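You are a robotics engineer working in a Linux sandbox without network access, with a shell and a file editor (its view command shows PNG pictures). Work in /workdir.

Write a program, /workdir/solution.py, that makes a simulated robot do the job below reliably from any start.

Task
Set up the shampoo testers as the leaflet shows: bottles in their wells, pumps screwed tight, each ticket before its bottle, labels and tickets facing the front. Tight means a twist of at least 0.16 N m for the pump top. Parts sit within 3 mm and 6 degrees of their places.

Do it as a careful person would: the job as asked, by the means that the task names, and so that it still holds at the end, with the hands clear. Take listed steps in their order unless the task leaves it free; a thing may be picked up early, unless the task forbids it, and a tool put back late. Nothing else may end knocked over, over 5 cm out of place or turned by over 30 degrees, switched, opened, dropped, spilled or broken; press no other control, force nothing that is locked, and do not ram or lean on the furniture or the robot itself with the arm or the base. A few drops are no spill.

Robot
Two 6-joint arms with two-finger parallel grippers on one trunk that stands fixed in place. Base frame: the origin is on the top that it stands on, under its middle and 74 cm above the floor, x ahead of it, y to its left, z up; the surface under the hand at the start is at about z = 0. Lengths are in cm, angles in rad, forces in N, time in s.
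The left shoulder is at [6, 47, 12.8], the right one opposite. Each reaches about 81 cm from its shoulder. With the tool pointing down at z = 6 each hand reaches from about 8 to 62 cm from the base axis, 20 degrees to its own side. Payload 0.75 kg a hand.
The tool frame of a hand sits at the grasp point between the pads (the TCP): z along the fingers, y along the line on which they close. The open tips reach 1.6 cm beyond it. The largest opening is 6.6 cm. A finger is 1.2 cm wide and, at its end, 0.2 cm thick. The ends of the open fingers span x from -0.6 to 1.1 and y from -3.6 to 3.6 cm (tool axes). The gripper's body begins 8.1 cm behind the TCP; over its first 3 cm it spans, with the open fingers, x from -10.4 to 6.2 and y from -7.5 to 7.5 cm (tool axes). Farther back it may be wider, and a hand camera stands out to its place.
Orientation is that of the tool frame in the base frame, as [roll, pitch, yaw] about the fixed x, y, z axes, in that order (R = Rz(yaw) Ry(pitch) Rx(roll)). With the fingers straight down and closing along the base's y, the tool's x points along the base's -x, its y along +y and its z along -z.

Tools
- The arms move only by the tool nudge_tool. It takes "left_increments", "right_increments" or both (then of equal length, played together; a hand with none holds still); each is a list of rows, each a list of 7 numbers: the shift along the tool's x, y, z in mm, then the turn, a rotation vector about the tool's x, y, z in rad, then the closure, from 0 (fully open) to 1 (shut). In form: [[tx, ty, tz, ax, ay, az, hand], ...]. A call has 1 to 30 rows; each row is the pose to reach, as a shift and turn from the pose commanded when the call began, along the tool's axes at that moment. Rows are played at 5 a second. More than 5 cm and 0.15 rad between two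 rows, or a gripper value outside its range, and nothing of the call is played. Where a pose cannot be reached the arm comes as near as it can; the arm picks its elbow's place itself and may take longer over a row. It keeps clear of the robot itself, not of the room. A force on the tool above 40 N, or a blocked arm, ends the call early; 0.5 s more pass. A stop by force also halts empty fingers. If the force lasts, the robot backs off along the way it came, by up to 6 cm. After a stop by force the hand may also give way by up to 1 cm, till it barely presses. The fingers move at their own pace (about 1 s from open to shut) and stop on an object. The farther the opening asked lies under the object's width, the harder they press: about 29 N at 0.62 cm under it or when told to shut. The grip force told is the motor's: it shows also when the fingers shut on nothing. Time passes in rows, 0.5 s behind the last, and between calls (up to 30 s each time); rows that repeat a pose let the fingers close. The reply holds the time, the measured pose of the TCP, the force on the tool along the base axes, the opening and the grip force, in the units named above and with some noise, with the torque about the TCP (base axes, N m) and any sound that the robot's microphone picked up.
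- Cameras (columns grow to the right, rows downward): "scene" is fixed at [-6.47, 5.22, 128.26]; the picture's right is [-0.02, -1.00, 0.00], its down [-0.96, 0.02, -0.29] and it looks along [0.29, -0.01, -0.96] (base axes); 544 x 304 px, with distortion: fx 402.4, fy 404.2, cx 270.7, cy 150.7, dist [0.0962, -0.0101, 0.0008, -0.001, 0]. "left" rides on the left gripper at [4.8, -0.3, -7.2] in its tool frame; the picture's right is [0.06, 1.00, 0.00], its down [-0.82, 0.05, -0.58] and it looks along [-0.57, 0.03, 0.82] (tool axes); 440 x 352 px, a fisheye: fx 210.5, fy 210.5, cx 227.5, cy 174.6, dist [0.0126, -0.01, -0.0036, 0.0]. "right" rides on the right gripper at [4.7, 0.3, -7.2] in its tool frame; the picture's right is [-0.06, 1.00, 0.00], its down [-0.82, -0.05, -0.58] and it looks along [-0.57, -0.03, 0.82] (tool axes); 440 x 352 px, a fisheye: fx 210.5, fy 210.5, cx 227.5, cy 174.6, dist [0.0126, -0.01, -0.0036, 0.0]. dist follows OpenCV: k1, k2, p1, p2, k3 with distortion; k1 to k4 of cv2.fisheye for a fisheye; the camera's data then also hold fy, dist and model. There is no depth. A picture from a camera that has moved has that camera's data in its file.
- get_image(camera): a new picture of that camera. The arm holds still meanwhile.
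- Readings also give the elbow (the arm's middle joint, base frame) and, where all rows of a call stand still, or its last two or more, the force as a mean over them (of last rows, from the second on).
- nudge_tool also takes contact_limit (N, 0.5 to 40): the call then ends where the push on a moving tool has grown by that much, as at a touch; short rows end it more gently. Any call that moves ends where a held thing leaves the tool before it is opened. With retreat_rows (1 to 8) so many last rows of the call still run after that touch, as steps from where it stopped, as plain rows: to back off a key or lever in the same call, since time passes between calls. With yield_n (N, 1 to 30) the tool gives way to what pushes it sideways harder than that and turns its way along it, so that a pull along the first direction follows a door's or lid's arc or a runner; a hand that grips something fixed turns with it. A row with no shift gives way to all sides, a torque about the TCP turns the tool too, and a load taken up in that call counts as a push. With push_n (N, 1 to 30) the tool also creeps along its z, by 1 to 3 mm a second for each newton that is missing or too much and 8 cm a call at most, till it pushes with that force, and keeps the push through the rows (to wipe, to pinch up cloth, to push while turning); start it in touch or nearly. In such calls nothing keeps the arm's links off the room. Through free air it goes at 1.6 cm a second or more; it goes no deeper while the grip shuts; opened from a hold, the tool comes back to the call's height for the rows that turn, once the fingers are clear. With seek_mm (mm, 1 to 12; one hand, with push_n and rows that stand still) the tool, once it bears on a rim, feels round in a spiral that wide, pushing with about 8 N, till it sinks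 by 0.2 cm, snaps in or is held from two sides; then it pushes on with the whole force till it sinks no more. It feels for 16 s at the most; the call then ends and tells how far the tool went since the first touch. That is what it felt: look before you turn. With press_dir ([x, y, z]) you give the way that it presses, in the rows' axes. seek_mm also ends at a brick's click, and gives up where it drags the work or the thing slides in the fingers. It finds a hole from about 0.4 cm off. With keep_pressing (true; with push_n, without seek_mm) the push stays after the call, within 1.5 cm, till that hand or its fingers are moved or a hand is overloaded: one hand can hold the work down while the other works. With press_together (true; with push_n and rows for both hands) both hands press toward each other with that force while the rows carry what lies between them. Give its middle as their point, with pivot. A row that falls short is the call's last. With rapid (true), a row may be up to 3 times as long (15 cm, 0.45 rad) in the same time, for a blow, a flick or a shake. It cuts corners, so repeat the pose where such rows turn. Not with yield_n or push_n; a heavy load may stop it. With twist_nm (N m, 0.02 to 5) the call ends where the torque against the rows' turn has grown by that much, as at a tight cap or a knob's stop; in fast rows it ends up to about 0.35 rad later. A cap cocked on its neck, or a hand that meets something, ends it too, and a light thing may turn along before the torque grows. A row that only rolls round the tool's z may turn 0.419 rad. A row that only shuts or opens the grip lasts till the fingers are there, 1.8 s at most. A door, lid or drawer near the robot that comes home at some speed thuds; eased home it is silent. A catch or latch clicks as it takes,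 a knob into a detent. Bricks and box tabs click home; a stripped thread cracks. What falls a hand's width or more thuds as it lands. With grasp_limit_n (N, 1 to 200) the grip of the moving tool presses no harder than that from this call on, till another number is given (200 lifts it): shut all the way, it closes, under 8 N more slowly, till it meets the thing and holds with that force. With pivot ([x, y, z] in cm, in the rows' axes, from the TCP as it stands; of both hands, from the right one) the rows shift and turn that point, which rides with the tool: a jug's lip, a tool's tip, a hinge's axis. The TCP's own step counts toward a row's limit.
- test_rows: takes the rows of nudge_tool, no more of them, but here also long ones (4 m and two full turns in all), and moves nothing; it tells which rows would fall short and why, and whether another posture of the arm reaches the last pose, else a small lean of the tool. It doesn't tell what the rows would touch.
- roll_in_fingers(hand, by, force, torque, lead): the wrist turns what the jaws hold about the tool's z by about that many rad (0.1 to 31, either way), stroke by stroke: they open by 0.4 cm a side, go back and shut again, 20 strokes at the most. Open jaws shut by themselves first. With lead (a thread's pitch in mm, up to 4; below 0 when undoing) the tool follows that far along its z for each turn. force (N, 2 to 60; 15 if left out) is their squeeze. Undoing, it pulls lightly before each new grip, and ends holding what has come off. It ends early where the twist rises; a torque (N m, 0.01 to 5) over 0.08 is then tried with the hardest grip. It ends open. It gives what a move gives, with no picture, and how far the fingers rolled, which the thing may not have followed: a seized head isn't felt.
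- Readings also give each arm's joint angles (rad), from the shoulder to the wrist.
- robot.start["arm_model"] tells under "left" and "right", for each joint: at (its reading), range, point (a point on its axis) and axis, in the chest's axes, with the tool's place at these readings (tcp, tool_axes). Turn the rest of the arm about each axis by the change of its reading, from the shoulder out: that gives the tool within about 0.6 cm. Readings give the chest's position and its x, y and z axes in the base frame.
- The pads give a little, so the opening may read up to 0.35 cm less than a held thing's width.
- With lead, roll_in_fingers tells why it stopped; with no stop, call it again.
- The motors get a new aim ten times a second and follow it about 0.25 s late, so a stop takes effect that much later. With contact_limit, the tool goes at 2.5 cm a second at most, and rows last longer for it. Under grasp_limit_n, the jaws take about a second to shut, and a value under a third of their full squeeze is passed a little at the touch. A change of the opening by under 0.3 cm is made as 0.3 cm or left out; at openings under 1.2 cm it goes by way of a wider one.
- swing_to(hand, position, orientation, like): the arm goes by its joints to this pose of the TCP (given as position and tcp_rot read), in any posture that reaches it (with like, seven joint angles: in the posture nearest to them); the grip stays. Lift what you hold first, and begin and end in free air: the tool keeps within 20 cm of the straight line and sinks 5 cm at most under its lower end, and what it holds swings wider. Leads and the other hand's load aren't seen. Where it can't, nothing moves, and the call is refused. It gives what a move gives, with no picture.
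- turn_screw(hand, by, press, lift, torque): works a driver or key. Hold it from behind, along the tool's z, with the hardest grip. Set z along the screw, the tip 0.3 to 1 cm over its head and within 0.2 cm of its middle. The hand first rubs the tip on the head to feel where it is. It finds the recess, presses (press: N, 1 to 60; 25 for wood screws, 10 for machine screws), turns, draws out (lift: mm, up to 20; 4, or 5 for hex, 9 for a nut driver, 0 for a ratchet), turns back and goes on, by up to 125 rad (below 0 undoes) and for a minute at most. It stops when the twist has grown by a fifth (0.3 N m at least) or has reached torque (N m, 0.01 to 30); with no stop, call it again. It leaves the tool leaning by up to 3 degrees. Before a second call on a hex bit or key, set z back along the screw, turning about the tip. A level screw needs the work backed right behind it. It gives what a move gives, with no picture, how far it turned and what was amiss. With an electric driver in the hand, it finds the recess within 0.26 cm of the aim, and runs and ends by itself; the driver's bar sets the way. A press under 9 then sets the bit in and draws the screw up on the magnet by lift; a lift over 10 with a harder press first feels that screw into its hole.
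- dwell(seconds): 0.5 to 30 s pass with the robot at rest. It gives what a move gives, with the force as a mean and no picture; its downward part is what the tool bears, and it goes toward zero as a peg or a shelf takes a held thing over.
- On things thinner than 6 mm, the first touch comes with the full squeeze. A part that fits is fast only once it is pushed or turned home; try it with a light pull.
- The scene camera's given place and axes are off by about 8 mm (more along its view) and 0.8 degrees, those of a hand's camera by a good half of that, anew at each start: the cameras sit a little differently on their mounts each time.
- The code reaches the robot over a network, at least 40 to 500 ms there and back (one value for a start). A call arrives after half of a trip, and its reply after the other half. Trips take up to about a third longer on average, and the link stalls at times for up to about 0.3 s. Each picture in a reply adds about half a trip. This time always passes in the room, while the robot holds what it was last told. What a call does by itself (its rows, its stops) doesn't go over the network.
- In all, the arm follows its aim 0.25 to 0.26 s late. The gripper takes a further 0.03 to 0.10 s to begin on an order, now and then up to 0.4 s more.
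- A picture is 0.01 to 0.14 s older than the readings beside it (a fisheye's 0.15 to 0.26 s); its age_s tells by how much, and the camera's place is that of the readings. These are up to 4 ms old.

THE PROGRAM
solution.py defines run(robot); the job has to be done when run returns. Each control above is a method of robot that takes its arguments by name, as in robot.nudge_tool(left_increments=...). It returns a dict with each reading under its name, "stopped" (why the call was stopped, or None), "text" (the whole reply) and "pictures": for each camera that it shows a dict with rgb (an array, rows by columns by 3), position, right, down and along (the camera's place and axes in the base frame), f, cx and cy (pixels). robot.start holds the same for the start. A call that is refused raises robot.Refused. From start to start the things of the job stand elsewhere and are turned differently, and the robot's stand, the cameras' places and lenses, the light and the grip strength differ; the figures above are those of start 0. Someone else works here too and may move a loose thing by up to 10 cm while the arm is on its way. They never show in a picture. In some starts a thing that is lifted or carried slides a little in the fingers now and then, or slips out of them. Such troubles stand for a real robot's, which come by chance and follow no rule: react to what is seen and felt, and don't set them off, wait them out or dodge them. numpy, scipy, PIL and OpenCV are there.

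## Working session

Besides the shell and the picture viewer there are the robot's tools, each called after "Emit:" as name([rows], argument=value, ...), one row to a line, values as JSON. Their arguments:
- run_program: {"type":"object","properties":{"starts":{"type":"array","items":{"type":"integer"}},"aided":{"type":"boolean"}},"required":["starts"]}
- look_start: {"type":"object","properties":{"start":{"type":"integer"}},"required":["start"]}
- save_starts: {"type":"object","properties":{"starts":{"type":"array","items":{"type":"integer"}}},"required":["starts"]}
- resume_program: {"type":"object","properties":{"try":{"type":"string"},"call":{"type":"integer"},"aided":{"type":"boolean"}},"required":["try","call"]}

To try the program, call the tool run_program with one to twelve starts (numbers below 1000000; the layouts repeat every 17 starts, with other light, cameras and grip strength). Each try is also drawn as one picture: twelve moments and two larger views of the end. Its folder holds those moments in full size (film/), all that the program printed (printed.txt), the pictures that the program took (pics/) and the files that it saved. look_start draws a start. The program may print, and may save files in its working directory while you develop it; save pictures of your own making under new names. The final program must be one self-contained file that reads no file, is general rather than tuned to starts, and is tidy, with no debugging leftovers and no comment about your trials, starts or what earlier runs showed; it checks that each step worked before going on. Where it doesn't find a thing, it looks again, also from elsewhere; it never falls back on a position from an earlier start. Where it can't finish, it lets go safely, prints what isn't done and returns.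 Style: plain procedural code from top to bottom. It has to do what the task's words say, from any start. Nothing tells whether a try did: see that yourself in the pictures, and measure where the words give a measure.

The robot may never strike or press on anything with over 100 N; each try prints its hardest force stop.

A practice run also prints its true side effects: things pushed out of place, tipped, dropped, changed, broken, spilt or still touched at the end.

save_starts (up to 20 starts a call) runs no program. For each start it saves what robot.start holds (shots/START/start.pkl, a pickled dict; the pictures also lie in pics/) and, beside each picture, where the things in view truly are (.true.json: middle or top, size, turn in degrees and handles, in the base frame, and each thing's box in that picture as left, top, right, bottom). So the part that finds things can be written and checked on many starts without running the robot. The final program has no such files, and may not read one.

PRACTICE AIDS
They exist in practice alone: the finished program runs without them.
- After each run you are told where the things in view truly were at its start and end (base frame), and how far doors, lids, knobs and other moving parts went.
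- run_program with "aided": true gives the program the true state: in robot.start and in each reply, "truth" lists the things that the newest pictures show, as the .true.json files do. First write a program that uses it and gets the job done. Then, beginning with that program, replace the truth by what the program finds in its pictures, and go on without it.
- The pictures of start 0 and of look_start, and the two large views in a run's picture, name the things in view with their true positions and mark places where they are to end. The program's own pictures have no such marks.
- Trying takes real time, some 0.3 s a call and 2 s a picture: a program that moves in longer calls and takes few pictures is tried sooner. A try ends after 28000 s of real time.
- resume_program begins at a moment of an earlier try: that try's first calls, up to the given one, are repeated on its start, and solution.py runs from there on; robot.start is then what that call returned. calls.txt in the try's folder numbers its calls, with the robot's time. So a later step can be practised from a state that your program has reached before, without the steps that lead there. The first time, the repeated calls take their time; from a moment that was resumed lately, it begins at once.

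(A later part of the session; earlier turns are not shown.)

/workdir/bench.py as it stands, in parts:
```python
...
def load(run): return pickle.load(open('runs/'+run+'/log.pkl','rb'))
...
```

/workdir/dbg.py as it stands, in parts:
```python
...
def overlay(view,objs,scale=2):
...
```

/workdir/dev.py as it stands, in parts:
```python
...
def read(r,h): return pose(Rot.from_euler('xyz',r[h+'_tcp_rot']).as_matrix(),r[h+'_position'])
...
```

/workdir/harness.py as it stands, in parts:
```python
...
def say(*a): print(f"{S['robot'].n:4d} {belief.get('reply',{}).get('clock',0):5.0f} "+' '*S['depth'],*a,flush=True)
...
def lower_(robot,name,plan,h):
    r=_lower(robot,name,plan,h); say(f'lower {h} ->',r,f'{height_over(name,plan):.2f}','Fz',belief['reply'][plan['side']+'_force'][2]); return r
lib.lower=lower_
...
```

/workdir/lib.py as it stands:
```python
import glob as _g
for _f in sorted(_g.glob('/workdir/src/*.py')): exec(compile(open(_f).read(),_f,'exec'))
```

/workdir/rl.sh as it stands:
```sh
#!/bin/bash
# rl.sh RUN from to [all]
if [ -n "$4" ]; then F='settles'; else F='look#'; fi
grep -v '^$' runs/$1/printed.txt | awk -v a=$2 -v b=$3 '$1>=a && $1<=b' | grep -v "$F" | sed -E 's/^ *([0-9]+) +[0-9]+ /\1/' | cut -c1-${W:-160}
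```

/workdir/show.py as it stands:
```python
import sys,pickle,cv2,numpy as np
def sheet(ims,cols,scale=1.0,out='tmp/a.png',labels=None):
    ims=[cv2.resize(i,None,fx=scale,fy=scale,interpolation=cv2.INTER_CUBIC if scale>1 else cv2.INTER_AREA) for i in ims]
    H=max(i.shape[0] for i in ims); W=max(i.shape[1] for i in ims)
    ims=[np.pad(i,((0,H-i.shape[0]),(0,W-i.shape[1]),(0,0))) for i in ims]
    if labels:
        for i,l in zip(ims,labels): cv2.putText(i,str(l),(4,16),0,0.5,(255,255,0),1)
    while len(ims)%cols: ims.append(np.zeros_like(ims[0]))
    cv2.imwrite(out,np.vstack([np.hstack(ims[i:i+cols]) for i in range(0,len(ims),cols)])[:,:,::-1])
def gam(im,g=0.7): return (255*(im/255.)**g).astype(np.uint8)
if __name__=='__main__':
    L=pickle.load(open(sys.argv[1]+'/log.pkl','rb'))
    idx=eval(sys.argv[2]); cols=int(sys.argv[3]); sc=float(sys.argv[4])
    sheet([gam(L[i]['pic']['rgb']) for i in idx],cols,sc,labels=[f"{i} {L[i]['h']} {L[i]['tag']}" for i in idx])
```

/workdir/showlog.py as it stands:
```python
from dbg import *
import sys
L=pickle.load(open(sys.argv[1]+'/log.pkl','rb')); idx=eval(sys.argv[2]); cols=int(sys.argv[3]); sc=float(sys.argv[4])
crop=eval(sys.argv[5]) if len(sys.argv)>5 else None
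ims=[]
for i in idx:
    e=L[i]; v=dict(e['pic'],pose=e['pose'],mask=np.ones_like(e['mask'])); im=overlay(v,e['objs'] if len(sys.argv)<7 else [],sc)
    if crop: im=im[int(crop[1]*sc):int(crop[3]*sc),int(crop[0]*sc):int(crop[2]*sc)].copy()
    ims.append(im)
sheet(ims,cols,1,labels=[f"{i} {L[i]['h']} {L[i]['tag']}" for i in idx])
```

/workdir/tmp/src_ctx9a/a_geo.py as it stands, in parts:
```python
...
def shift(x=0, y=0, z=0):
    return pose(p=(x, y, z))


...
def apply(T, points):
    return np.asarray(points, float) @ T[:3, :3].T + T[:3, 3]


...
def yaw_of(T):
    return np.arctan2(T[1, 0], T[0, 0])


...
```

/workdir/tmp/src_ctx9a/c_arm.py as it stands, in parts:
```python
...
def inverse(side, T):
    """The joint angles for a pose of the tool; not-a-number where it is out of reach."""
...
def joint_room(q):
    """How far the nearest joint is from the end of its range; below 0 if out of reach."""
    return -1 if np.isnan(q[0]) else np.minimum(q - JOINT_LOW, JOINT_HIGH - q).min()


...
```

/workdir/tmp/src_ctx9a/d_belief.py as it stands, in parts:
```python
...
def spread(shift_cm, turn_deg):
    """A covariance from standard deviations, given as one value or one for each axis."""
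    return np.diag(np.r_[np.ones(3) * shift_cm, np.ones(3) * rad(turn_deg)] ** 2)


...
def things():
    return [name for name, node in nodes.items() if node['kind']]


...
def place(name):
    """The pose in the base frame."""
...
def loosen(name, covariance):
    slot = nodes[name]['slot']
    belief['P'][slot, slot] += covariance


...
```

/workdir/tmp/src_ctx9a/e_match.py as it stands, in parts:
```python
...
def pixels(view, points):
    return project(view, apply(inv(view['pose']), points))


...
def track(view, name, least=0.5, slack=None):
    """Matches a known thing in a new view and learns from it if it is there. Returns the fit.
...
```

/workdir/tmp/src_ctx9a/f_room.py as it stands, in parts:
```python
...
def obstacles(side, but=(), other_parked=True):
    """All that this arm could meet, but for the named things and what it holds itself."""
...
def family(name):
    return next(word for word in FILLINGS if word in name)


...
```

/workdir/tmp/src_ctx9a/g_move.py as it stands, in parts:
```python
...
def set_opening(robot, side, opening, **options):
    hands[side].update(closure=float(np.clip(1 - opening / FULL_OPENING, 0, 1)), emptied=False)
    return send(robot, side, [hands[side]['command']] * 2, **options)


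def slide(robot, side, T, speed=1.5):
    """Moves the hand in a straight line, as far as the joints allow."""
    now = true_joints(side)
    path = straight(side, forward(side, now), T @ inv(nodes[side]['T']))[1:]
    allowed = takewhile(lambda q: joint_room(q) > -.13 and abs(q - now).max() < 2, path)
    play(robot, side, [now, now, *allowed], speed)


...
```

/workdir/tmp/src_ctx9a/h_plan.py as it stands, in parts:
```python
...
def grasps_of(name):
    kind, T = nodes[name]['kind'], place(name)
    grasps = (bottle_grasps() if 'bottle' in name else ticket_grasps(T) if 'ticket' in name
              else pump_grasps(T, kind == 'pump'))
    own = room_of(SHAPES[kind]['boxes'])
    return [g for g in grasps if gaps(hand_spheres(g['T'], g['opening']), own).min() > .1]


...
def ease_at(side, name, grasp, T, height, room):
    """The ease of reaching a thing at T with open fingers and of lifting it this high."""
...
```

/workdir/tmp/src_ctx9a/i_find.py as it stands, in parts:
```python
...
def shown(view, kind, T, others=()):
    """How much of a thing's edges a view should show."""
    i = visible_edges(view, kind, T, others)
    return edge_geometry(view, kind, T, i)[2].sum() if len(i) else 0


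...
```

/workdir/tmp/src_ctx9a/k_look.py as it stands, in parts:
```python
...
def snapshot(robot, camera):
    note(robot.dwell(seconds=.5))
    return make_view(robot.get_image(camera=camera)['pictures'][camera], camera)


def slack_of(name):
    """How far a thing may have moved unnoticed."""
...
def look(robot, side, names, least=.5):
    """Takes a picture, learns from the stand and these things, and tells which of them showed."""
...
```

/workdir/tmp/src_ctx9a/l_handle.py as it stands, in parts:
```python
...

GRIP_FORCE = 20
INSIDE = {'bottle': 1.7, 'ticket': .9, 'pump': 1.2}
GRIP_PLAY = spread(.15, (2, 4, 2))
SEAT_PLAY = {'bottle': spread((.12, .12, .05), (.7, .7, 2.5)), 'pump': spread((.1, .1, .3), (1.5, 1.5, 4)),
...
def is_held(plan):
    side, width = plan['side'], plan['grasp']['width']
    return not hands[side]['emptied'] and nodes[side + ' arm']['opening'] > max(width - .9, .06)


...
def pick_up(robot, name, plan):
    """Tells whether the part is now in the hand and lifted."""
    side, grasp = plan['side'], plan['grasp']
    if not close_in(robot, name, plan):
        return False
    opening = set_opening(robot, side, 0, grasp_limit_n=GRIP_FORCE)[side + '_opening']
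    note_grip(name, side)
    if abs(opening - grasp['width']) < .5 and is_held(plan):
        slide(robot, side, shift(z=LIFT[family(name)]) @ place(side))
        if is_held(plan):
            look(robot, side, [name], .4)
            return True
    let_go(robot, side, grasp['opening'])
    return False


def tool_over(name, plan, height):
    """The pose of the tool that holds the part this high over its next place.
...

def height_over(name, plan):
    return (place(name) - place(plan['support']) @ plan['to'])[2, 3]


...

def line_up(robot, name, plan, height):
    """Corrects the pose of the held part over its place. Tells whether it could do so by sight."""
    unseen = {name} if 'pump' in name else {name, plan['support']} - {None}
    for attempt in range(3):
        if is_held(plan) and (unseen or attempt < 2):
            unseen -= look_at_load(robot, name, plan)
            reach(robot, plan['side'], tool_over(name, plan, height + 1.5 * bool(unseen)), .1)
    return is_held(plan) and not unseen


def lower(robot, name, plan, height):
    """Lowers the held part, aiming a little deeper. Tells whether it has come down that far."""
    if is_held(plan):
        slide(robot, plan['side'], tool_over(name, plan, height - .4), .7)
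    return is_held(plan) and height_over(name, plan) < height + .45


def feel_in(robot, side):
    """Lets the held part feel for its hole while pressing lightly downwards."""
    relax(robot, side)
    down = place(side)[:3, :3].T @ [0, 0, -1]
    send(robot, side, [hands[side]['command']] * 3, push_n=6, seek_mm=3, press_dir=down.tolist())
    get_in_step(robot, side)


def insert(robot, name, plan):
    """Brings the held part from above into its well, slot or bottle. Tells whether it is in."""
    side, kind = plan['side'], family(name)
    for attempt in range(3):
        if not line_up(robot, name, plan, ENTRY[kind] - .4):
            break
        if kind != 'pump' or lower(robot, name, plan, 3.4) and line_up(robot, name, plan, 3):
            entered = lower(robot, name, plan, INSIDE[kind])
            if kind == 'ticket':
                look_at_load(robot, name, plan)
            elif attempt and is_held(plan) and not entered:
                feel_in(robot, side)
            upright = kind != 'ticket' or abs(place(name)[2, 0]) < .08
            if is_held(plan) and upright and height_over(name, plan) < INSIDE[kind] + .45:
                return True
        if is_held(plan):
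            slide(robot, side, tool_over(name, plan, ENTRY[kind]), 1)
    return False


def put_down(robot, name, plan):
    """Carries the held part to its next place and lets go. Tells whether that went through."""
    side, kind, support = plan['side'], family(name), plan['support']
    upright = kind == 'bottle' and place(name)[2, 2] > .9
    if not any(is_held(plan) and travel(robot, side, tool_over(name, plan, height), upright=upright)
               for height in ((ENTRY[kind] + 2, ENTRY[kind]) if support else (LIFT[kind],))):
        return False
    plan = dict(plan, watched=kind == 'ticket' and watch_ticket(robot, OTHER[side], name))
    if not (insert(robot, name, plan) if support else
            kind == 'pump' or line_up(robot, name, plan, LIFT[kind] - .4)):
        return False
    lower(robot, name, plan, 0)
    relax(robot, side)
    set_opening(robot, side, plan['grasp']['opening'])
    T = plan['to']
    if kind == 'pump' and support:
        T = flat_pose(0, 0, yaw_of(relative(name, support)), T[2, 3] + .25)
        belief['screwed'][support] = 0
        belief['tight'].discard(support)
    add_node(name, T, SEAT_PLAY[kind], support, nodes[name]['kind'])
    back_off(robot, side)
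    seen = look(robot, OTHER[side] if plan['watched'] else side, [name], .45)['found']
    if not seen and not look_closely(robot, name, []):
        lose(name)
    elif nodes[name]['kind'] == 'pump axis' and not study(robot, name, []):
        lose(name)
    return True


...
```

```bash
cd /workdir && W=170 ./rl.sh 046_start56 150 260 all | head -40; cat dbg.py | head -60
```

```text
150 look#20 fig tick:57/31 stand:83/153 est[-9.49 -4.68 3.93 yaw-0 tilt0] true[-9.24 -4.66 foot3.9 yaw-0 tilt0]
152 look#21 W stand:91/279 fig tick:78/41 est[-9.54 -4.66 3.91 yaw-0 tilt0] true[-9.24 -4.66 foot3.9 yaw-0 tilt0]
154 TRIAL fast 0.2 h 1.72 dx 0.31 dy 0.16 Fz 6.8
155     true[-9.01 -4.49 foot3.2 yaw1 tilt2]
160 look#22 fig tick:56/31 stand:91/149 est[-9.55 -4.59 3.90 yaw0 tilt0] true[-9.32 -4.55 foot3.8 yaw1 tilt1]
162 look#23 W stand:89/279 fig tick:77/41 est[-9.50 -4.59 3.93 yaw0 tilt0] true[-9.32 -4.55 foot3.8 yaw1 tilt1]
165 TRIAL fast -0.2 h 1.76 dx 0.43 dy -0.02 Fz 4.7
166     true[-8.93 -4.60 foot3.2 yaw1 tilt2]
167 put_down fig ticket <left tilt0 w0.3 c0.0 final>
170  watch_ticket right fig ticket -> True 
172  look#24 fig tick:57/30 stand:96/154 est[-9.52 -4.57 6.29 yaw-0 tilt0] true[-9.32 -4.55 foot6.1 yaw-0 tilt1]
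174  look#25 W stand:84/313 fig tick:48/25 est[-9.44 -4.54 6.42 yaw-0 tilt1] true[-9.32 -4.55 foot6.2 yaw-0 tilt1]
179  look#26 fig tick:55/30 stand:88/148 est[-9.44 -4.64 3.77 yaw0 tilt0] true[-9.24 -4.66 foot3.6 yaw-0 tilt1]
181  look#27 W stand:84/299 fig tick:50/23 est[-9.35 -4.63 3.77 yaw0 tilt0] true[-9.22 -4.56 foot3.6 yaw-0 tilt1]
186  lower 0.9 -> True 1.20 Fz 15.4
188  look#28 fig tick:54/14 stand:75/123 est[-9.91 -4.53 2.77 yaw0 tilt0] true[-9.72 -4.49 foot2.4 yaw-0 tilt8]
190  look#29 W stand:84/300 fig tick:47/9! est[-9.89 -4.60 1.93 yaw0 tilt1] true[-9.63 -4.60 foot1.6 yaw-0 tilt7]
191  lower 0 -> True 0.17 Fz 9.9
196  look#30 stand:84/300 fig tick:64/20~0.0,3 est[-9.50 -4.66 1.56 yaw2 tilt2] true[-9.44 -4.63 foot1.6 yaw-0 tilt0]
196 plan_move olive ticket stand -> <left tilt0 w0.3 c0.0 final> 
196 pick_up olive ticket <left tilt0 w0.3 c0.0 final>
201  look#31 stand:94/175 rest:96/65 olive ti:77/33 
204  look#32 stand:78/139 rest:96/54 olive ti:78/39 
214  look#33 stand:77/156 olive ti:39/30! 
216 watch_ticket right olive ticket -> True 
218 look#34 olive ti:52/30 stand:90/185 est[-0.07 -4.46 6.44 yaw-0 tilt0] true[0.07 -4.55 foot6.4 yaw-0 tilt1]
220 look#35 W stand:83/198 olive ti:74/50 est[-0.12 -4.48 6.49 yaw-0 tilt0] true[0.07 -4.55 foot6.5 yaw-0 tilt1]
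224 look#36 olive ti:60/31 stand:84/175 est[0.03 -4.67 3.87 yaw-0 tilt0] true[0.25 -4.68 foot3.9 yaw-0 tilt0]
226 look#37 W stand:87/194 olive ti:77/47 est[0.07 -4.67 3.85 yaw-0 tilt0] true[0.25 -4.68 foot3.9 yaw-0 tilt0]
228 TRIAL straight 0 h 1.62 dx -0.04 dy 0.01 Fz 12.3
229     true[0.15 -4.67 foot3.2 yaw-0 tilt0]
234 look#38 olive ti:59/31 stand:85/175 est[0.03 -4.69 3.85 yaw-0 tilt0] true[0.25 -4.68 foot3.9 yaw-0 tilt0]
236 look#39 W stand:85/193 olive ti:75/48 est[0.04 -4.70 3.85 yaw-0 tilt0] true[0.25 -4.68 foot3.8 yaw-0 tilt0]
241 TRIAL zig 0 h 1.04 dx -0.14 dy 0.01 Fz -0.9
242     true[0.05 -4.65 foot2.7 yaw-0 tilt0]
247 look#40 olive ti:60/31 stand:90/176 est[0.05 -4.64 3.87 yaw-0 tilt0] true[0.25 -4.68 foot3.9 yaw-0 tilt0]
249 look#41 W stand:87/194 olive ti:78/48 est[0.08 -4.63 3.86 yaw0 tilt0] true[0.25 -4.68 foot3.9 yaw-0 tilt0]
252 TRIAL zig 0.2 h 0.94 dx -0.16 dy 0.03 Fz -1.5
253     true[0.05 -4.65 foot2.5 yaw-0 tilt1]
259 look#42 olive ti:60/30 stand:89/178 est[0.06 -4.66 3.91 yaw0 tilt0] true[0.25 -4.68 foot3.9 yaw-0 tilt0]
from lib import *
from show import sheet, gam
import pickle, json, time
np.set_printoptions(linewidth=200,suppress=True,precision=2)
def overlay(view,objs,scale=2):
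    im=gam(view['rgb']); 
    if 'mask' in view: im=np.where(view['mask'][...,None]>0,im,(im*.6+[0,0,40]).astype(np.uint8))
    im=cv2.resize(im,None,fx=scale,fy=scale,interpolation=cv2.INTER_CUBIC)
    for k,(kind,T) in enumerate(objs):
        i=visible_edges(view,kind,T,objs[:k]+objs[k+1:])
        if len(i):
          for u in pixels(view,apply(T,SHAPES[kind]['point'][i])): cv2.circle(im,tuple(np.round((u+.5)*scale-.5).astype(int)),1 if scale>2 else 0,(255,0,0),-1)
    return im
def truth_pose(t):
    return flat_pose(t['centre'][0],t['centre'][1],rad(t['yaw']),t['foot_top_z'][0])
def truth_kind(t):
    n=t['name']; hue=[k for k in HUES if k in n]
    if hue: return hue[0]+(' bottle' if 'tester' in n else ' ticket')
    return {'tester stand':'stand','ticket rest':'rest','pump holder':'holder','leaflet':'leaflet','pump top':'pump'}.get(n)
```

```bash
cd /workdir && python showlog.py runs/046_start56 "[37,23]" 2 2 && python -c "
import pickle
L=pickle.load(open('runs/046_start56/log.pkl','rb'))
from lib import *
for i in (37,23):
    e=L[i]; v=dict(e['pic'],pose=e['pose'])
    for k,T in e['objs']:
        if 'ticket' in k: print(i,k,pixels(v,apply(T,[[0,0,2.6]])))
"; ls shots | head -3; ls shots/*/pics | head; python -c "
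import json,glob
f=sorted(glob.glob('/workdir/shots/*/pics/*scene.true.json'))[0]
for t in json.load(open(f)) if isinstance(json.load(open(f)),list) else json.load(open(f))['things']: print(t)
" | cut -c1-300 | head -14
```

```text
37 fig ticket [[273.6889  120.35787]]
37 olive ticket [[228.22565  102.487434]]
37 almond ticket [[334.212   114.88519]]
23 fig ticket [[230.93315   98.362274]]
23 olive ticket [[151.41483  -44.126556]]
23 almond ticket [[268.31628   22.063955]]
0
1
10
shots/0/pics:
000_left.json
000_left.png
000_left.true.json
000_right.json
000_right.png
000_right.true.json
000_scene.json
000_scene.png
000_scene.true.json
{'name': 'tester stand', 'centre': [40.1, -0.7, 1.7], 'size': [29.0, 12.4, 3.4], 'yaw': -93.0, 'tilt': 0, 'foot_top_z': [0.0, 3.4], 'box': [237, 115, 326, 155]}
{'name': 'wild fig tester', 'centre': [33.3, 19.0, 5.3], 'size': [4.4, 4.4, 10.5], 'yaw': -68.0, 'tilt': 0, 'foot_top_z': [0.0, 10.5], 'box': [212, 140, 230, 163]}
{'name': 'wild fig ticket', 'centre': [28.6, 0.0, 3.1], 'size': [6.0, 0.3, 5.2], 'yaw': -93.0, 'tilt': 0, 'foot_top_z': [0.5, 5.7], 'box': [271, 163, 291, 168]}
{'name': 'olive leaf tester', 'centre': [46.2, 30.6, 5.3], 'size': [4.4, 4.4, 10.5], 'yaw': -146.0, 'tilt': 0, 'foot_top_z': [0.0, 10.5], 'box': [176, 103, 197, 128]}
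{'name': 'olive leaf ticket', 'centre': [28.2, -7.5, 3.1], 'size': [6.0, 0.3, 5.2], 'yaw': -93.0, 'tilt': 0, 'foot_top_z': [0.5, 5.7], 'box': [295, 164, 314, 169]}
{'name': 'almond tester', 'centre': [23.0, 23.1, 5.3], 'size': [4.4, 4.4, 10.5], 'yaw': 61.0, 'tilt': 0, 'foot_top_z': [0.0, 10.5], 'box': [197, 173, 217, 196]}
{'name': 'almond ticket', 'centre': [29.1, 7.4, 3.1], 'size': [6.0, 0.3, 5.2], 'yaw': -93.0, 'tilt': 0, 'foot_top_z': [0.5, 5.7], 'box': [248, 163, 267, 167]}
{'name': 'pump top', 'centre': [23.0, 3.6, 1.3], 'size': [3.1, 4.6, 11.5], 'yaw': -50.0, 'tilt': 90, 'foot_top_z': [-1.1, 3.6], 'box': [256, 173, 287, 202]}
{'name': 'pump top', 'centre': [22.6, -19.7, 1.3], 'size': [3.1, 4.6, 11.5], 'yaw': -175.0, 'tilt': 90, 'foot_top_z': [-1.1, 3.6], 'box': [324, 179, 360, 194]}
{'name': 'pump top', 'centre': [29.2, -15.6, 0.8], 'size': [3.1, 4.6, 11.5], 'yaw': 51.0, 'tilt': 80, 'foot_top_z': [-2.8, 4.4], 'box': [316, 151, 345, 179]}
{'name': 'ticket rest', 'centre': [28.6, 0.0, 1.1], 'size': [24.0, 4.0, 2.2], 'yaw': -93.0, 'tilt': 0, 'foot_top_z': [0.0, 2.2], 'box': [244, 159, 318, 176]}
{'name': 'pump holder', 'centre': [39.7, -24.2, 4.9], 'size': [8.0, 22.8, 9.8], 'yaw': -93.0, 'tilt': 0, 'foot_top_z': [0.0, 9.8], 'box': [339, 119, 366, 169]}
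{'name': 'leaflet', 'centre': [61.2, 10.6, 13.3], 'size': [42.0, 19.3, 26.5], 'yaw': -92.0, 'tilt': 0, 'foot_top_z': [0.0, 26.5], 'box': [172, 17, 316, 105]}
{'name': 'lane divider', 'centre': [36.5, 42.0, 5.9], 'size': [12.7, 0.4, 10.5], 'yaw': 0.0, 'tilt': 0, 'foot_top_z': [0.6, 11.1], 'box': [142, 118, 152, 152]}
```

View /workdir/tmp/a.png

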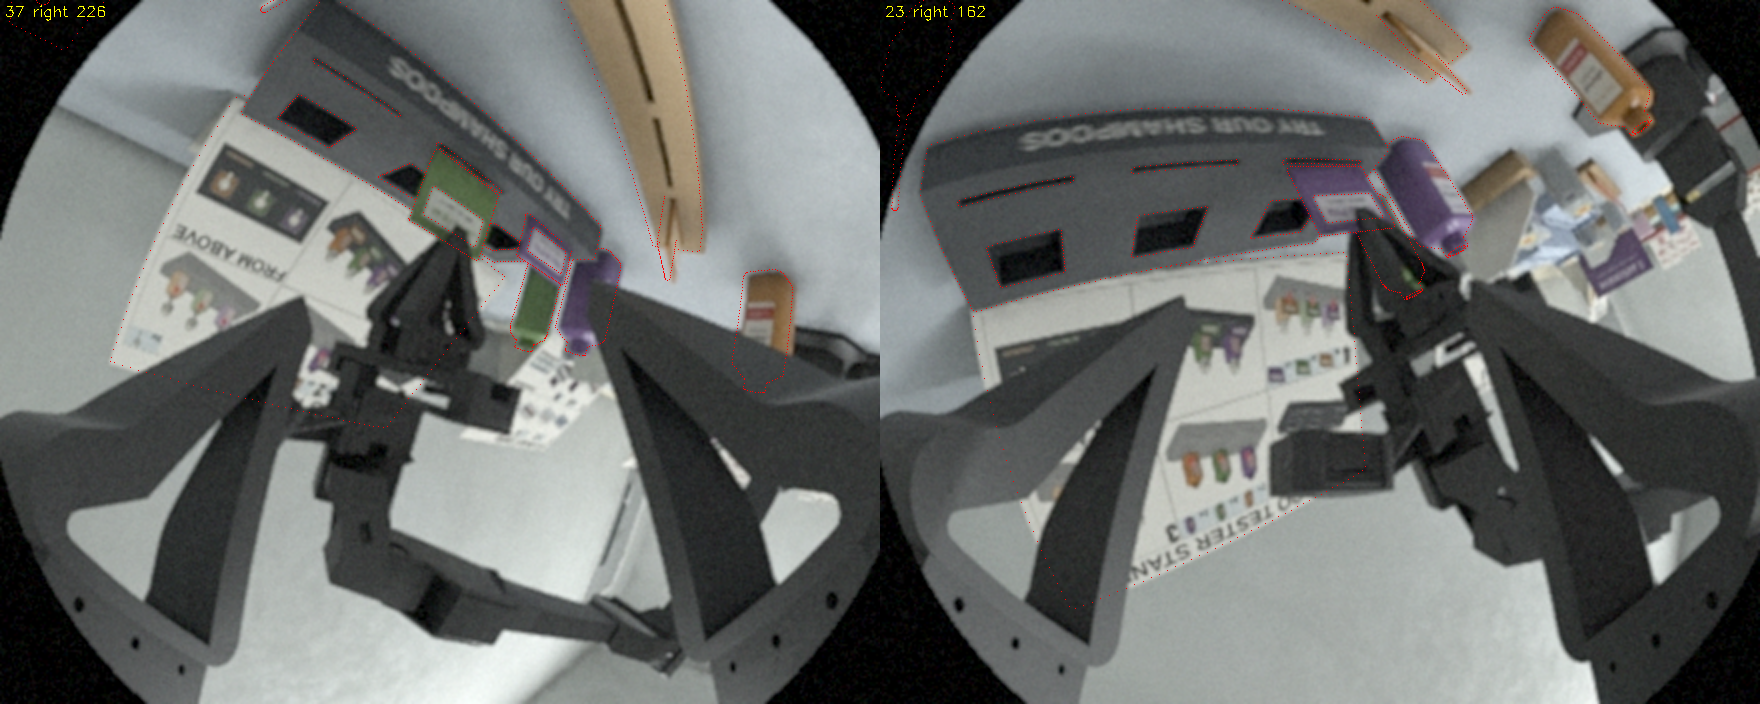

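```bash
cd /workdir && python showlog.py runs/046_start56 "[37,23]" 2 8 "(180,55,290,135)"
```

```text
(no output)
```

View /workdir/tmp/a.png

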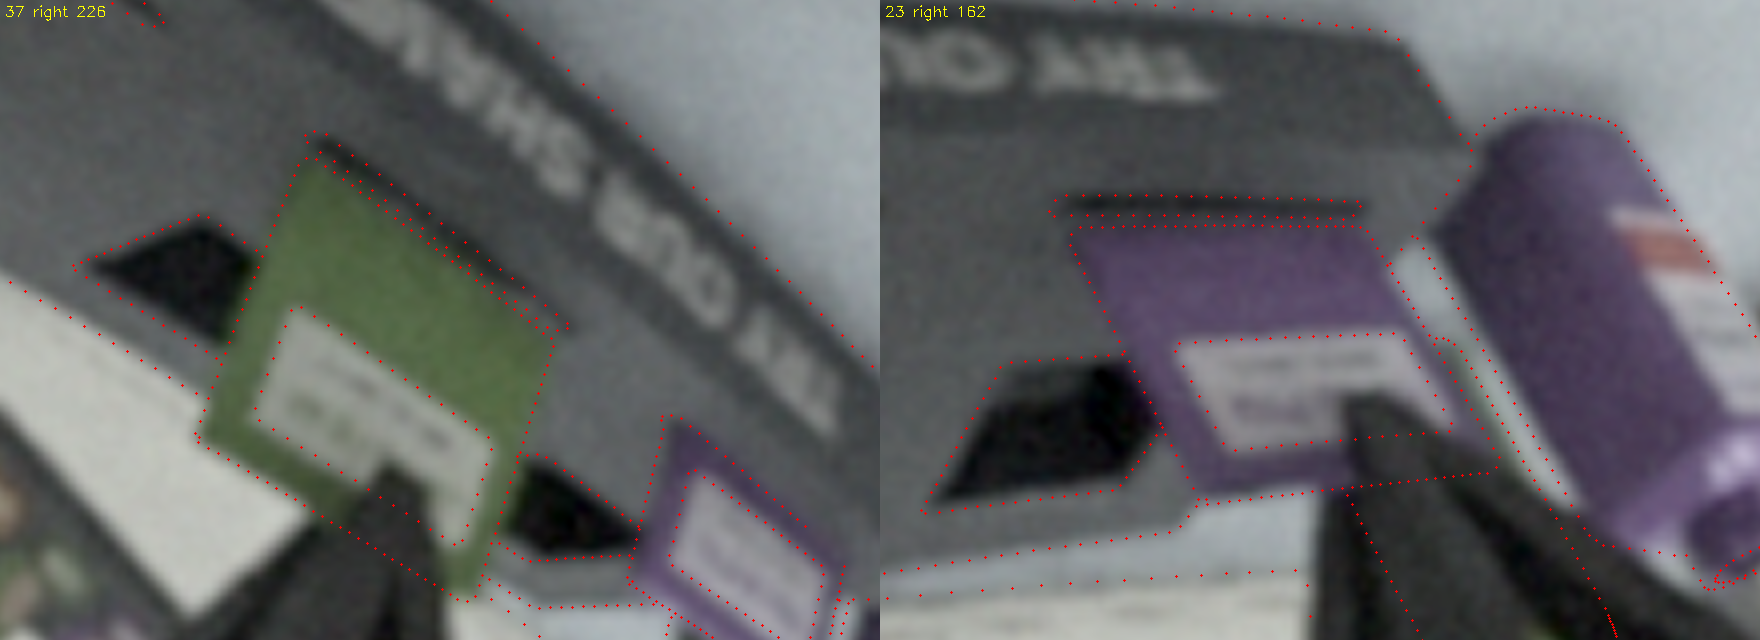

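```bash
cd /workdir && python showlog.py runs/046_start53 "[36,37,38,26]" 4 2.2 "(120,0,330,300)"; python - <<'E'
import pickle
from lib import *
np.set_printoptions(linewidth=200,suppress=True,precision=2)
L=pickle.load(open('runs/046_start53/log.pkl','rb'))
for i,n in ((36,'olive ticket'),(37,'almond ticket'),(38,'almond ticket')):
    e=L[i]; v=dict(e['pic'],pose=e['pose'],mask=e['mask'])
    T=[T for k,T in e['objs'] if k==n][0]; others=[o for o in e['objs'] if o[0]!=n]
    print(i,'eye',apply(inv(T),v['pose'][:3,3]),shown(v,n,T,others),shown(v,n,T),shown(dict(v,mask=np.ones_like(v['mask'])),n,T,others),[(o[0],round(shown(v,n,T,[o]))) for o in others if shown(v,n,T,[o])<shown(v,n,T)-1])
E
```

```text
36 eye [-4.95 -0.45 17.76] 7.664708130888148 54.032283074858306 7.664708130888148 [('rest', 34), ('fig ticket', 28)]
37 eye [-5.11 -0.3  17.81] 15.065839574613438 53.827164711925725 15.065839574613438 [('rest', 34), ('fig ticket', 35)]
38 eye [-5.04 -0.59 14.76] 3.942646874470641 65.30984236631876 3.942646874470641 [('rest', 42), ('fig ticket', 9)]
```

View /workdir/tmp/a.png

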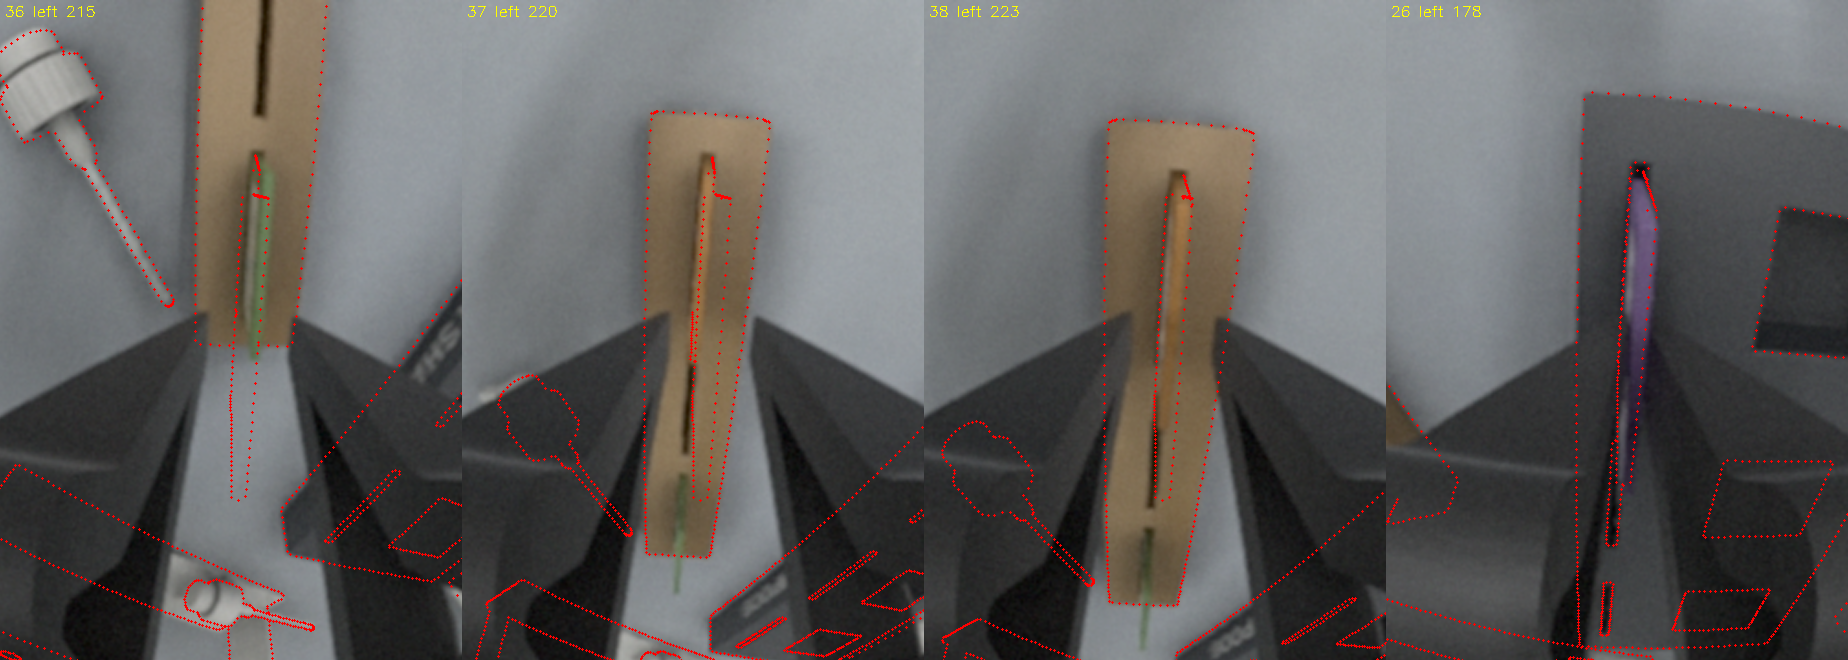

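```bash
cd /workdir && python - <<'E'
p='src/l_handle.py'; s=open(p).read()
s=s.replace("""INSIDE = {'bottle': 1.7, 'ticket': .9, 'pump': 1.2}
""","""INSIDE = {'bottle': 1.7, 'ticket': 1, 'pump': 1.2}
DIPS = [(0, 0), (0, 0), (-.2, 0), (.2, 0), (0, -.1), (0, .1), (-.2, -.1), (.2, .1), (-.2, .1),
        (.2, -.1), (-.4, 0), (.4, 0)]
""")
s=s.replace("""    opening = set_opening(robot, side, 0, grasp_limit_n=GRIP_FORCE)[side + '_opening']
""","""    opening = set_opening(robot, side, 0, grasp_limit_n=GRIP_FORCE[family(name)])[side + '_opening']
""").replace("GRIP_FORCE = 20\n","GRIP_FORCE = {'bottle': 20, 'ticket': 30, 'pump': 20}\n")
a=s.index("def height_over"); b=s.index("def line_up")
s=s[:a]+'''def offset_of(name, plan):
    return (place(name) - place(plan['support']) @ plan['to'])[:3, 3]


def look_at_load(robot, name, plan):
    """Looks at the held part and its next support. Returns which of them were seen.

    Of a ticket, the holding hand sees how it stands across its slot, the watching hand the rest."""
    side, support = plan['side'], plan['support']
    loosen(name, slack_of(name) / 16 if 'ticket' in name else spread(.05, 1))
    seen = set(look(robot, side, [name] + [support] * bool(support), .4)['found'])
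    if plan['watched']:
        loosen(OTHER[side], spread(.2, .4))
        view = snapshot(robot, OTHER[side])
        if track(view, support, .4)['good'] and track(view, name, .4, slack_of(name))['good']:
            seen.add(name)
    return seen


'''+s[b:]
s=s.replace("return is_held(plan) and height_over(name, plan) < height + .45","return is_held(plan) and offset_of(name, plan)[2] < height + .45")
a=s.index("def insert"); b=s.index("def put_down")
s=s[:a]+'''def dip_in(robot, name, plan):
    """Dips a ticket lightly at its slot and round about, making up for the arm's drift each time.

    Tells whether it has gone in and stands upright."""
    drift = np.zeros(3)
    for x, y in DIPS:
        aim = place(plan['support'])[:3, :2] @ [x, y]
        for height in (ENTRY['ticket'] - .3, INSIDE['ticket'] + .1):
            slide(robot, plan['side'], shift(*aim - drift) @ tool_over(name, plan, height), .6)
        miss = offset_of(name, plan) - aim
        if miss[2] < INSIDE['ticket'] + .4 or not is_held(plan):
            break
        drift[:2] += .6 * np.clip(miss[:2], -.15, .15)
    look_at_load(robot, name, plan)
    return miss[2] < INSIDE['ticket'] + .4 and abs(place(name)[2, 0]) < .08 and is_held(plan)


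def insert(robot, name, plan):
    """Brings the held part from above into its well, slot or bottle. Tells whether it is in."""
    side, kind = plan['side'], family(name)
    for attempt in range(3):
        if not line_up(robot, name, plan, ENTRY[kind] - .4):
            break
        if kind == 'ticket':
            if dip_in(robot, name, plan):
                return True
        elif kind == 'bottle' or lower(robot, name, plan, 3.4) and line_up(robot, name, plan, 3):
            if not lower(robot, name, plan, INSIDE[kind]) and attempt and is_held(plan):
                feel_in(robot, side)
            if is_held(plan) and offset_of(name, plan)[2] < INSIDE[kind] + .45:
                return True
        if is_held(plan):
            slide(robot, side, tool_over(name, plan, ENTRY[kind]), 1)
    return False


'''+s[b:]
open(p,'w').write(s)
p='harness.py'; s=open(p).read()
s=s.replace("f'{height_over(name,plan):.2f}'","f'{offset_of(name,plan)[2]:.2f}'")
s+='''
_oo=lib.offset_of
def oo_(name,plan):
    import inspect as insp
    r=_oo(name,plan)
    if insp.stack()[1].function=='dip_in': say('dip',place(plan['support'])[:3,:3].T@r,'Fz',belief['reply'][plan['side']+'_force'][2])
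    return r
lib.offset_of=oo_
'''
open(p,'w').write(s)
E
grep -n height_over src/*.py harness.py; W=150 ./rl.sh 045_start58 0 2000 | grep -v 'lower\|roll\|see_nozzle\|settle' | head -70; ls runs/045_start58 runs/045_start55
```

```text
4 explore 
44  find stand -> True 
44  find rest -> True 
44  find holder -> True 
44  find leaflet -> True 
44  find fig bottle -> True 
44  find olive bottle -> True 
44  find almond bottle -> True 
44  find fig ticket -> True 
44  find olive ticket -> False 
44  find almond ticket -> True 
44  read_leaflet  -> ('fig', 'olive', 'almond') 
85  find olive ticket -> True 
85  read_leaflet  -> ('fig', 'olive', 'almond') 
97  find pump 1 -> True (35s)
97  study fig bottle
102  study olive bottle
105  study almond bottle
108  study fig ticket
111  study olive ticket
115  study almond ticket
118  study pump 1
125  study pump 2
132  study pump 3
145 free_pumps 
145  plan_move pump 1 stand -> <right tilt100 w3.1 c2.4 [ 24. -18.]> (3s)
145  pick_up pump 1 <right tilt100 w3.1 c2.4 [ 24. -18.]>
159  put_down pump 1 <right tilt100 w3.1 c2.4 [ 24. -18.]>
166  plan_move pump 1 stand -> <left tilt60 w3.1 c0.8 final> (3s)
166  plan_move pump 2 stand -> <left tilt60 w3.1 c0.0 final> 
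166  plan_move pump 3 stand -> None 
166 put_in_place fig bottle stand
166  plan_move fig bottle stand -> <left tilt0 w4.3 c0.0 final> 
166  pick_up fig bottle <left tilt0 w4.3 c0.0 final>
180  put_down fig bottle <left tilt0 w4.3 c0.0 final>
200 put_in_place olive bottle stand
200  plan_move olive bottle stand -> <left tilt0 w4.3 c0.0 final> 
200  pick_up olive bottle <left tilt0 w4.3 c0.0 final>
212  put_down olive bottle <left tilt0 w4.3 c0.0 final>
228 put_in_place almond bottle stand
228  plan_move almond bottle stand -> <left tilt0 w4.3 c0.0 final> 
228  pick_up almond bottle <left tilt0 w4.3 c0.0 final>
241  put_down almond bottle <left tilt0 w4.3 c0.0 final>
261 put_in_place pump 1 fig bottle
261  plan_move pump 1 fig bottle -> <left tilt60 w3.1 c2.5 final> (12s)
261  pick_up pump 1 <left tilt60 w3.1 c2.5 final>
276  put_down pump 1 <left tilt60 w3.1 c2.5 final>
300 tighten pump 1
383 put_in_place pump 2 olive bottle
383  plan_move pump 2 olive bottle -> <left tilt80 w3.1 c2.0 final> (3s)
383  pick_up pump 2 <left tilt80 w3.1 c2.0 final>
396  put_down pump 2 <left tilt80 w3.1 c2.0 final>
423 tighten pump 2
491 put_in_place pump 3 almond bottle
491  plan_move pump 3 almond bottle -> None 
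491 put_in_place -> False 
491 put_in_place pump 1 almond bottle
491 put_in_place -> False 
491 put_in_place pump 2 almond bottle
491 put_in_place -> False 
491 inspect 
509 put_in_place fig bottle stand
509 put_in_place olive bottle stand
509 put_in_place almond bottle stand
509 put_in_place pump 1 fig bottle
509 tighten pump 1
513 put_in_place pump 2 olive bottle
513 tighten pump 2
517 put_in_place pump 3 almond bottle
517  plan_move pump 3 almond bottle -> None 
runs/045_start55:
calls.txt
film
film.png
pics
printed.txt
solution.py

runs/045_start58:
calls.txt
cp_145.pkl
cp_166.pkl
cp_200.pkl
cp_228.pkl
cp_261.pkl
cp_300.pkl
cp_383.pkl
cp_423.pkl
cp_491.pkl
cp_509.pkl
cp_513.pkl
cp_517.pkl
cp_535.pkl
cp_539.pkl
cp_543.pkl
film
film.png
log.pkl
moves.pkl
pics
printed.txt
solution.py
```

```bash
cd /workdir && cat t36.py; cat > t37.py <<'E'
import pickle,sys,time
from lib import *
np.set_printoptions(linewidth=200,suppress=True,precision=2)
n,a,b,c,extra=pickle.load(open(sys.argv[1],'rb')); nodes.update(a); belief.update(b); hands.update(c)
name=sys.argv[2]
for t in things(): print(t,nodes[t]['kind'],place(t)[:3,3],place(t)[:3,2],round(np.degrees(yaw_of(place(t)))))
print([(b[0][:2,3],b[1]) for b in belief['clutter']])
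T=place(name); G=grasps_of(name); print(len(G))
for side in MIRROR:
    room=obstacles(side,[name]); ok=[]; reach_=0
    for g in G:
        reach_+=joint_room(inverse(side,T@g['T']))>.04
        e=ease_at(side,name,g,T,2,room)
        if e: ok.append((round(e,2),round(g['cost'],1),g['width'],g['final'],round(np.degrees(np.arccos(-(T@g['T'])[2,2])))))
    print(side,'reachable',reach_,'ok',len(ok),sorted(ok,reverse=True)[:12])
E
python t37.py runs/045_start58/cp_145.pkl "pump 3"
```

```text
from dbg import *
import lib
n,a,b,c,extra=pickle.load(open('runs/039_start47/cp_526.pkl','rb')); nodes.clear(); nodes.update(a); belief.clear(); belief.update(b); hands.update(c)
side='right'; q=true_joints(side); op=nodes[side+' arm']['opening']; room=obstacles(side)
print(q,op,place(side)[:3], clearance(side,q,op,room), joint_room(q))
S=arm_spheres(side,q,op)
for name in things(): print(name, gaps(S,room_of(boxes_of([name]))).min().round(2), end='; ')
print()
for p in ways_out(side,q,()): print(len(p), np.array([clearance(side,x,op,room) for x in p]), joint_room(p[-1]))
t=time.time(); print(find_path(side,q,joints_for(side,PARKED[side]),op,room,None,False) is not None,time.time()-t); p=find_path(side,q,joints_for(side,PARKED[side]),op,room,None,False,True); print(time.time()-t,np.array([clearance(side,x,op,room) for x in p]))
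stand stand [34.47 19.52  0.  ] [ 0. -0.  1.] -93
rest rest [18.62 21.59 -0.  ] [ 0. -0.  1.] 70
holder holder [26.06 -2.99  0.  ] [-0.  0.  1.] 81
leaflet leaflet [65.51 15.73  0.  ] [0. 0. 1.] -89
fig bottle fig bottle [36.76 46.09 -0.  ] [-0. -0.  1.] -88
olive bottle olive bottle [50.07 43.31  0.  ] [-0. -0.  1.] -87
almond bottle almond bottle [24.   40.55 -0.  ] [ 0. -0.  1.] -12
fig ticket fig ticket [18.66 21.61  0.51] [ 0.04 -0.01  1.  ] -111
almond ticket almond ticket [21.24 28.71  0.54] [-0.02  0.01  1.  ] -110
olive ticket olive ticket [16.02 14.56  0.52] [-0.04  0.02  1.  ] -110
pump 1 pump [ 26.98 -11.64   1.55] [-0.77  0.64 -0.01] -131
pump 2 pump [47.89 18.9   1.56] [-0.31 -0.95  0.  ] -18
pump 3 pump axis [14.42 -6.74  1.44] [ 0.08 -1.    0.02] -175
[(array([37. , 59.5]), array([ 8.5,  6.5, 11.5])), (array([20. , 62.5]), array([ 3. ,  3.5, 11.5]))]
1418
left reachable 832 ok 0 []
right reachable 916 ok 0 []
```

View /workdir/runs/045_start58/film.png

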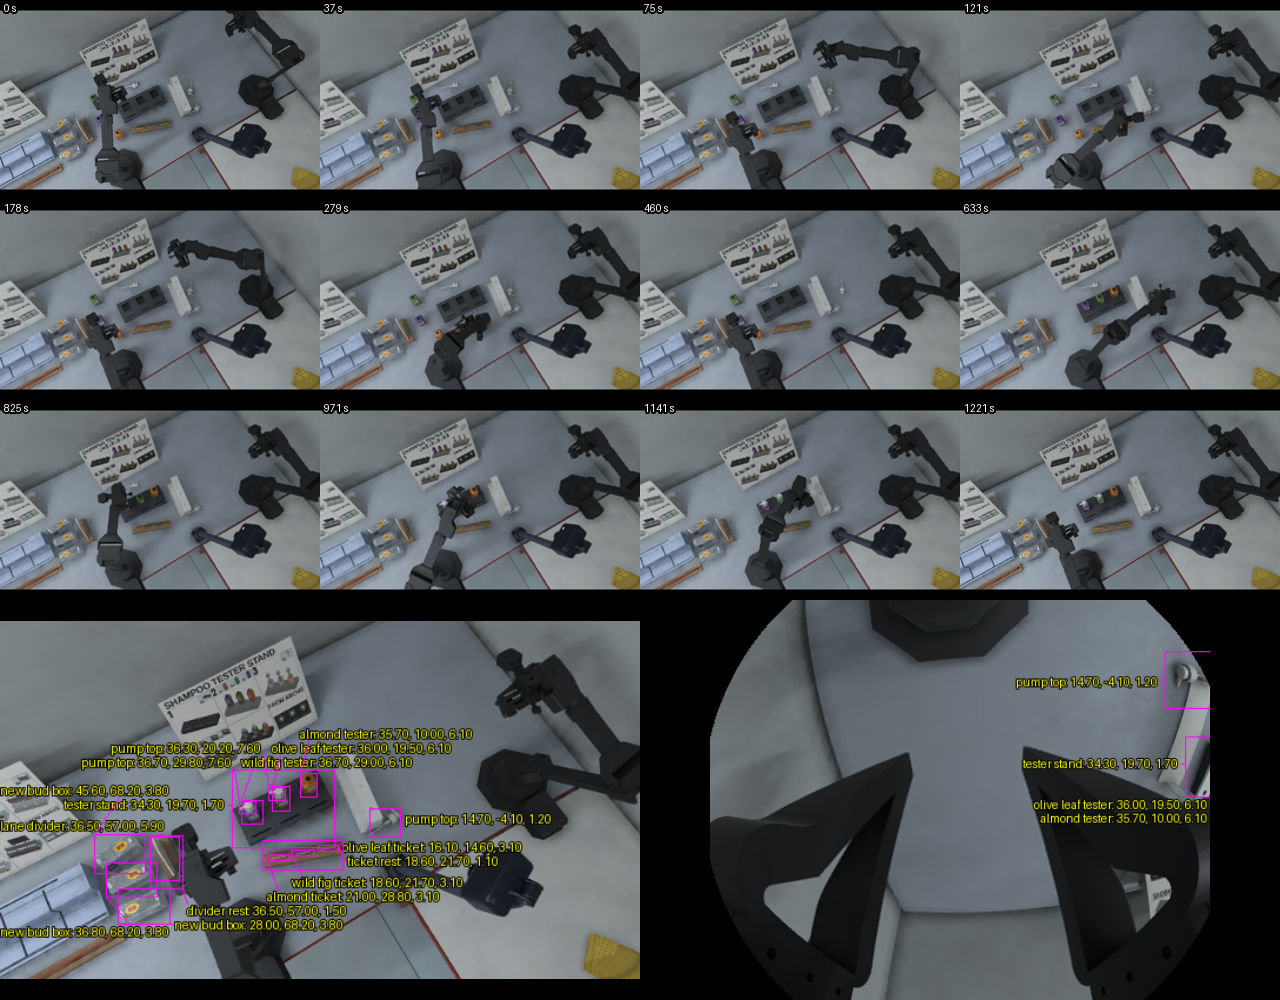

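```bash
cd /workdir && W=150 ./rl.sh 045_start58 130 146 all; python - <<'E'
from dbg import *
L=pickle.load(open('runs/045_start58/log.pkl','rb'))
ims=[]
for e in L:
    if 132<int(e['tag'])<=145:
        v=dict(e['pic'],pose=e['pose'],mask=np.ones_like(e['mask'])); u=pixels(v,np.array([[14.4,-7,1.5]]))[0]
        im=overlay(v,e['objs'],3); im=cv2.copyMakeBorder(im,300,300,300,300,0); x,y=(u*3+300).astype(int); ims.append(im[y-220:y+220,x-220:x+220].copy())
sheet(ims,4,1)
E
```

```text
132   look#13 stand:66/227 pump 2:82/68 
132  study pump 3
136   look#14 stand:69/60 pump 3:85/59 
139   look#15 stand:90/76 pump 3:75/44 
142   look#16 pump 3:90/25 
145   look#17 pump 3:94/79~0.2,4 
145 free_pumps 
145  plan_move pump 1 stand -> <right tilt100 w3.1 c2.4 [ 24. -18.]> (3s)
145  pick_up pump 1 <right tilt100 w3.1 c2.4 [ 24. -18.]>
```

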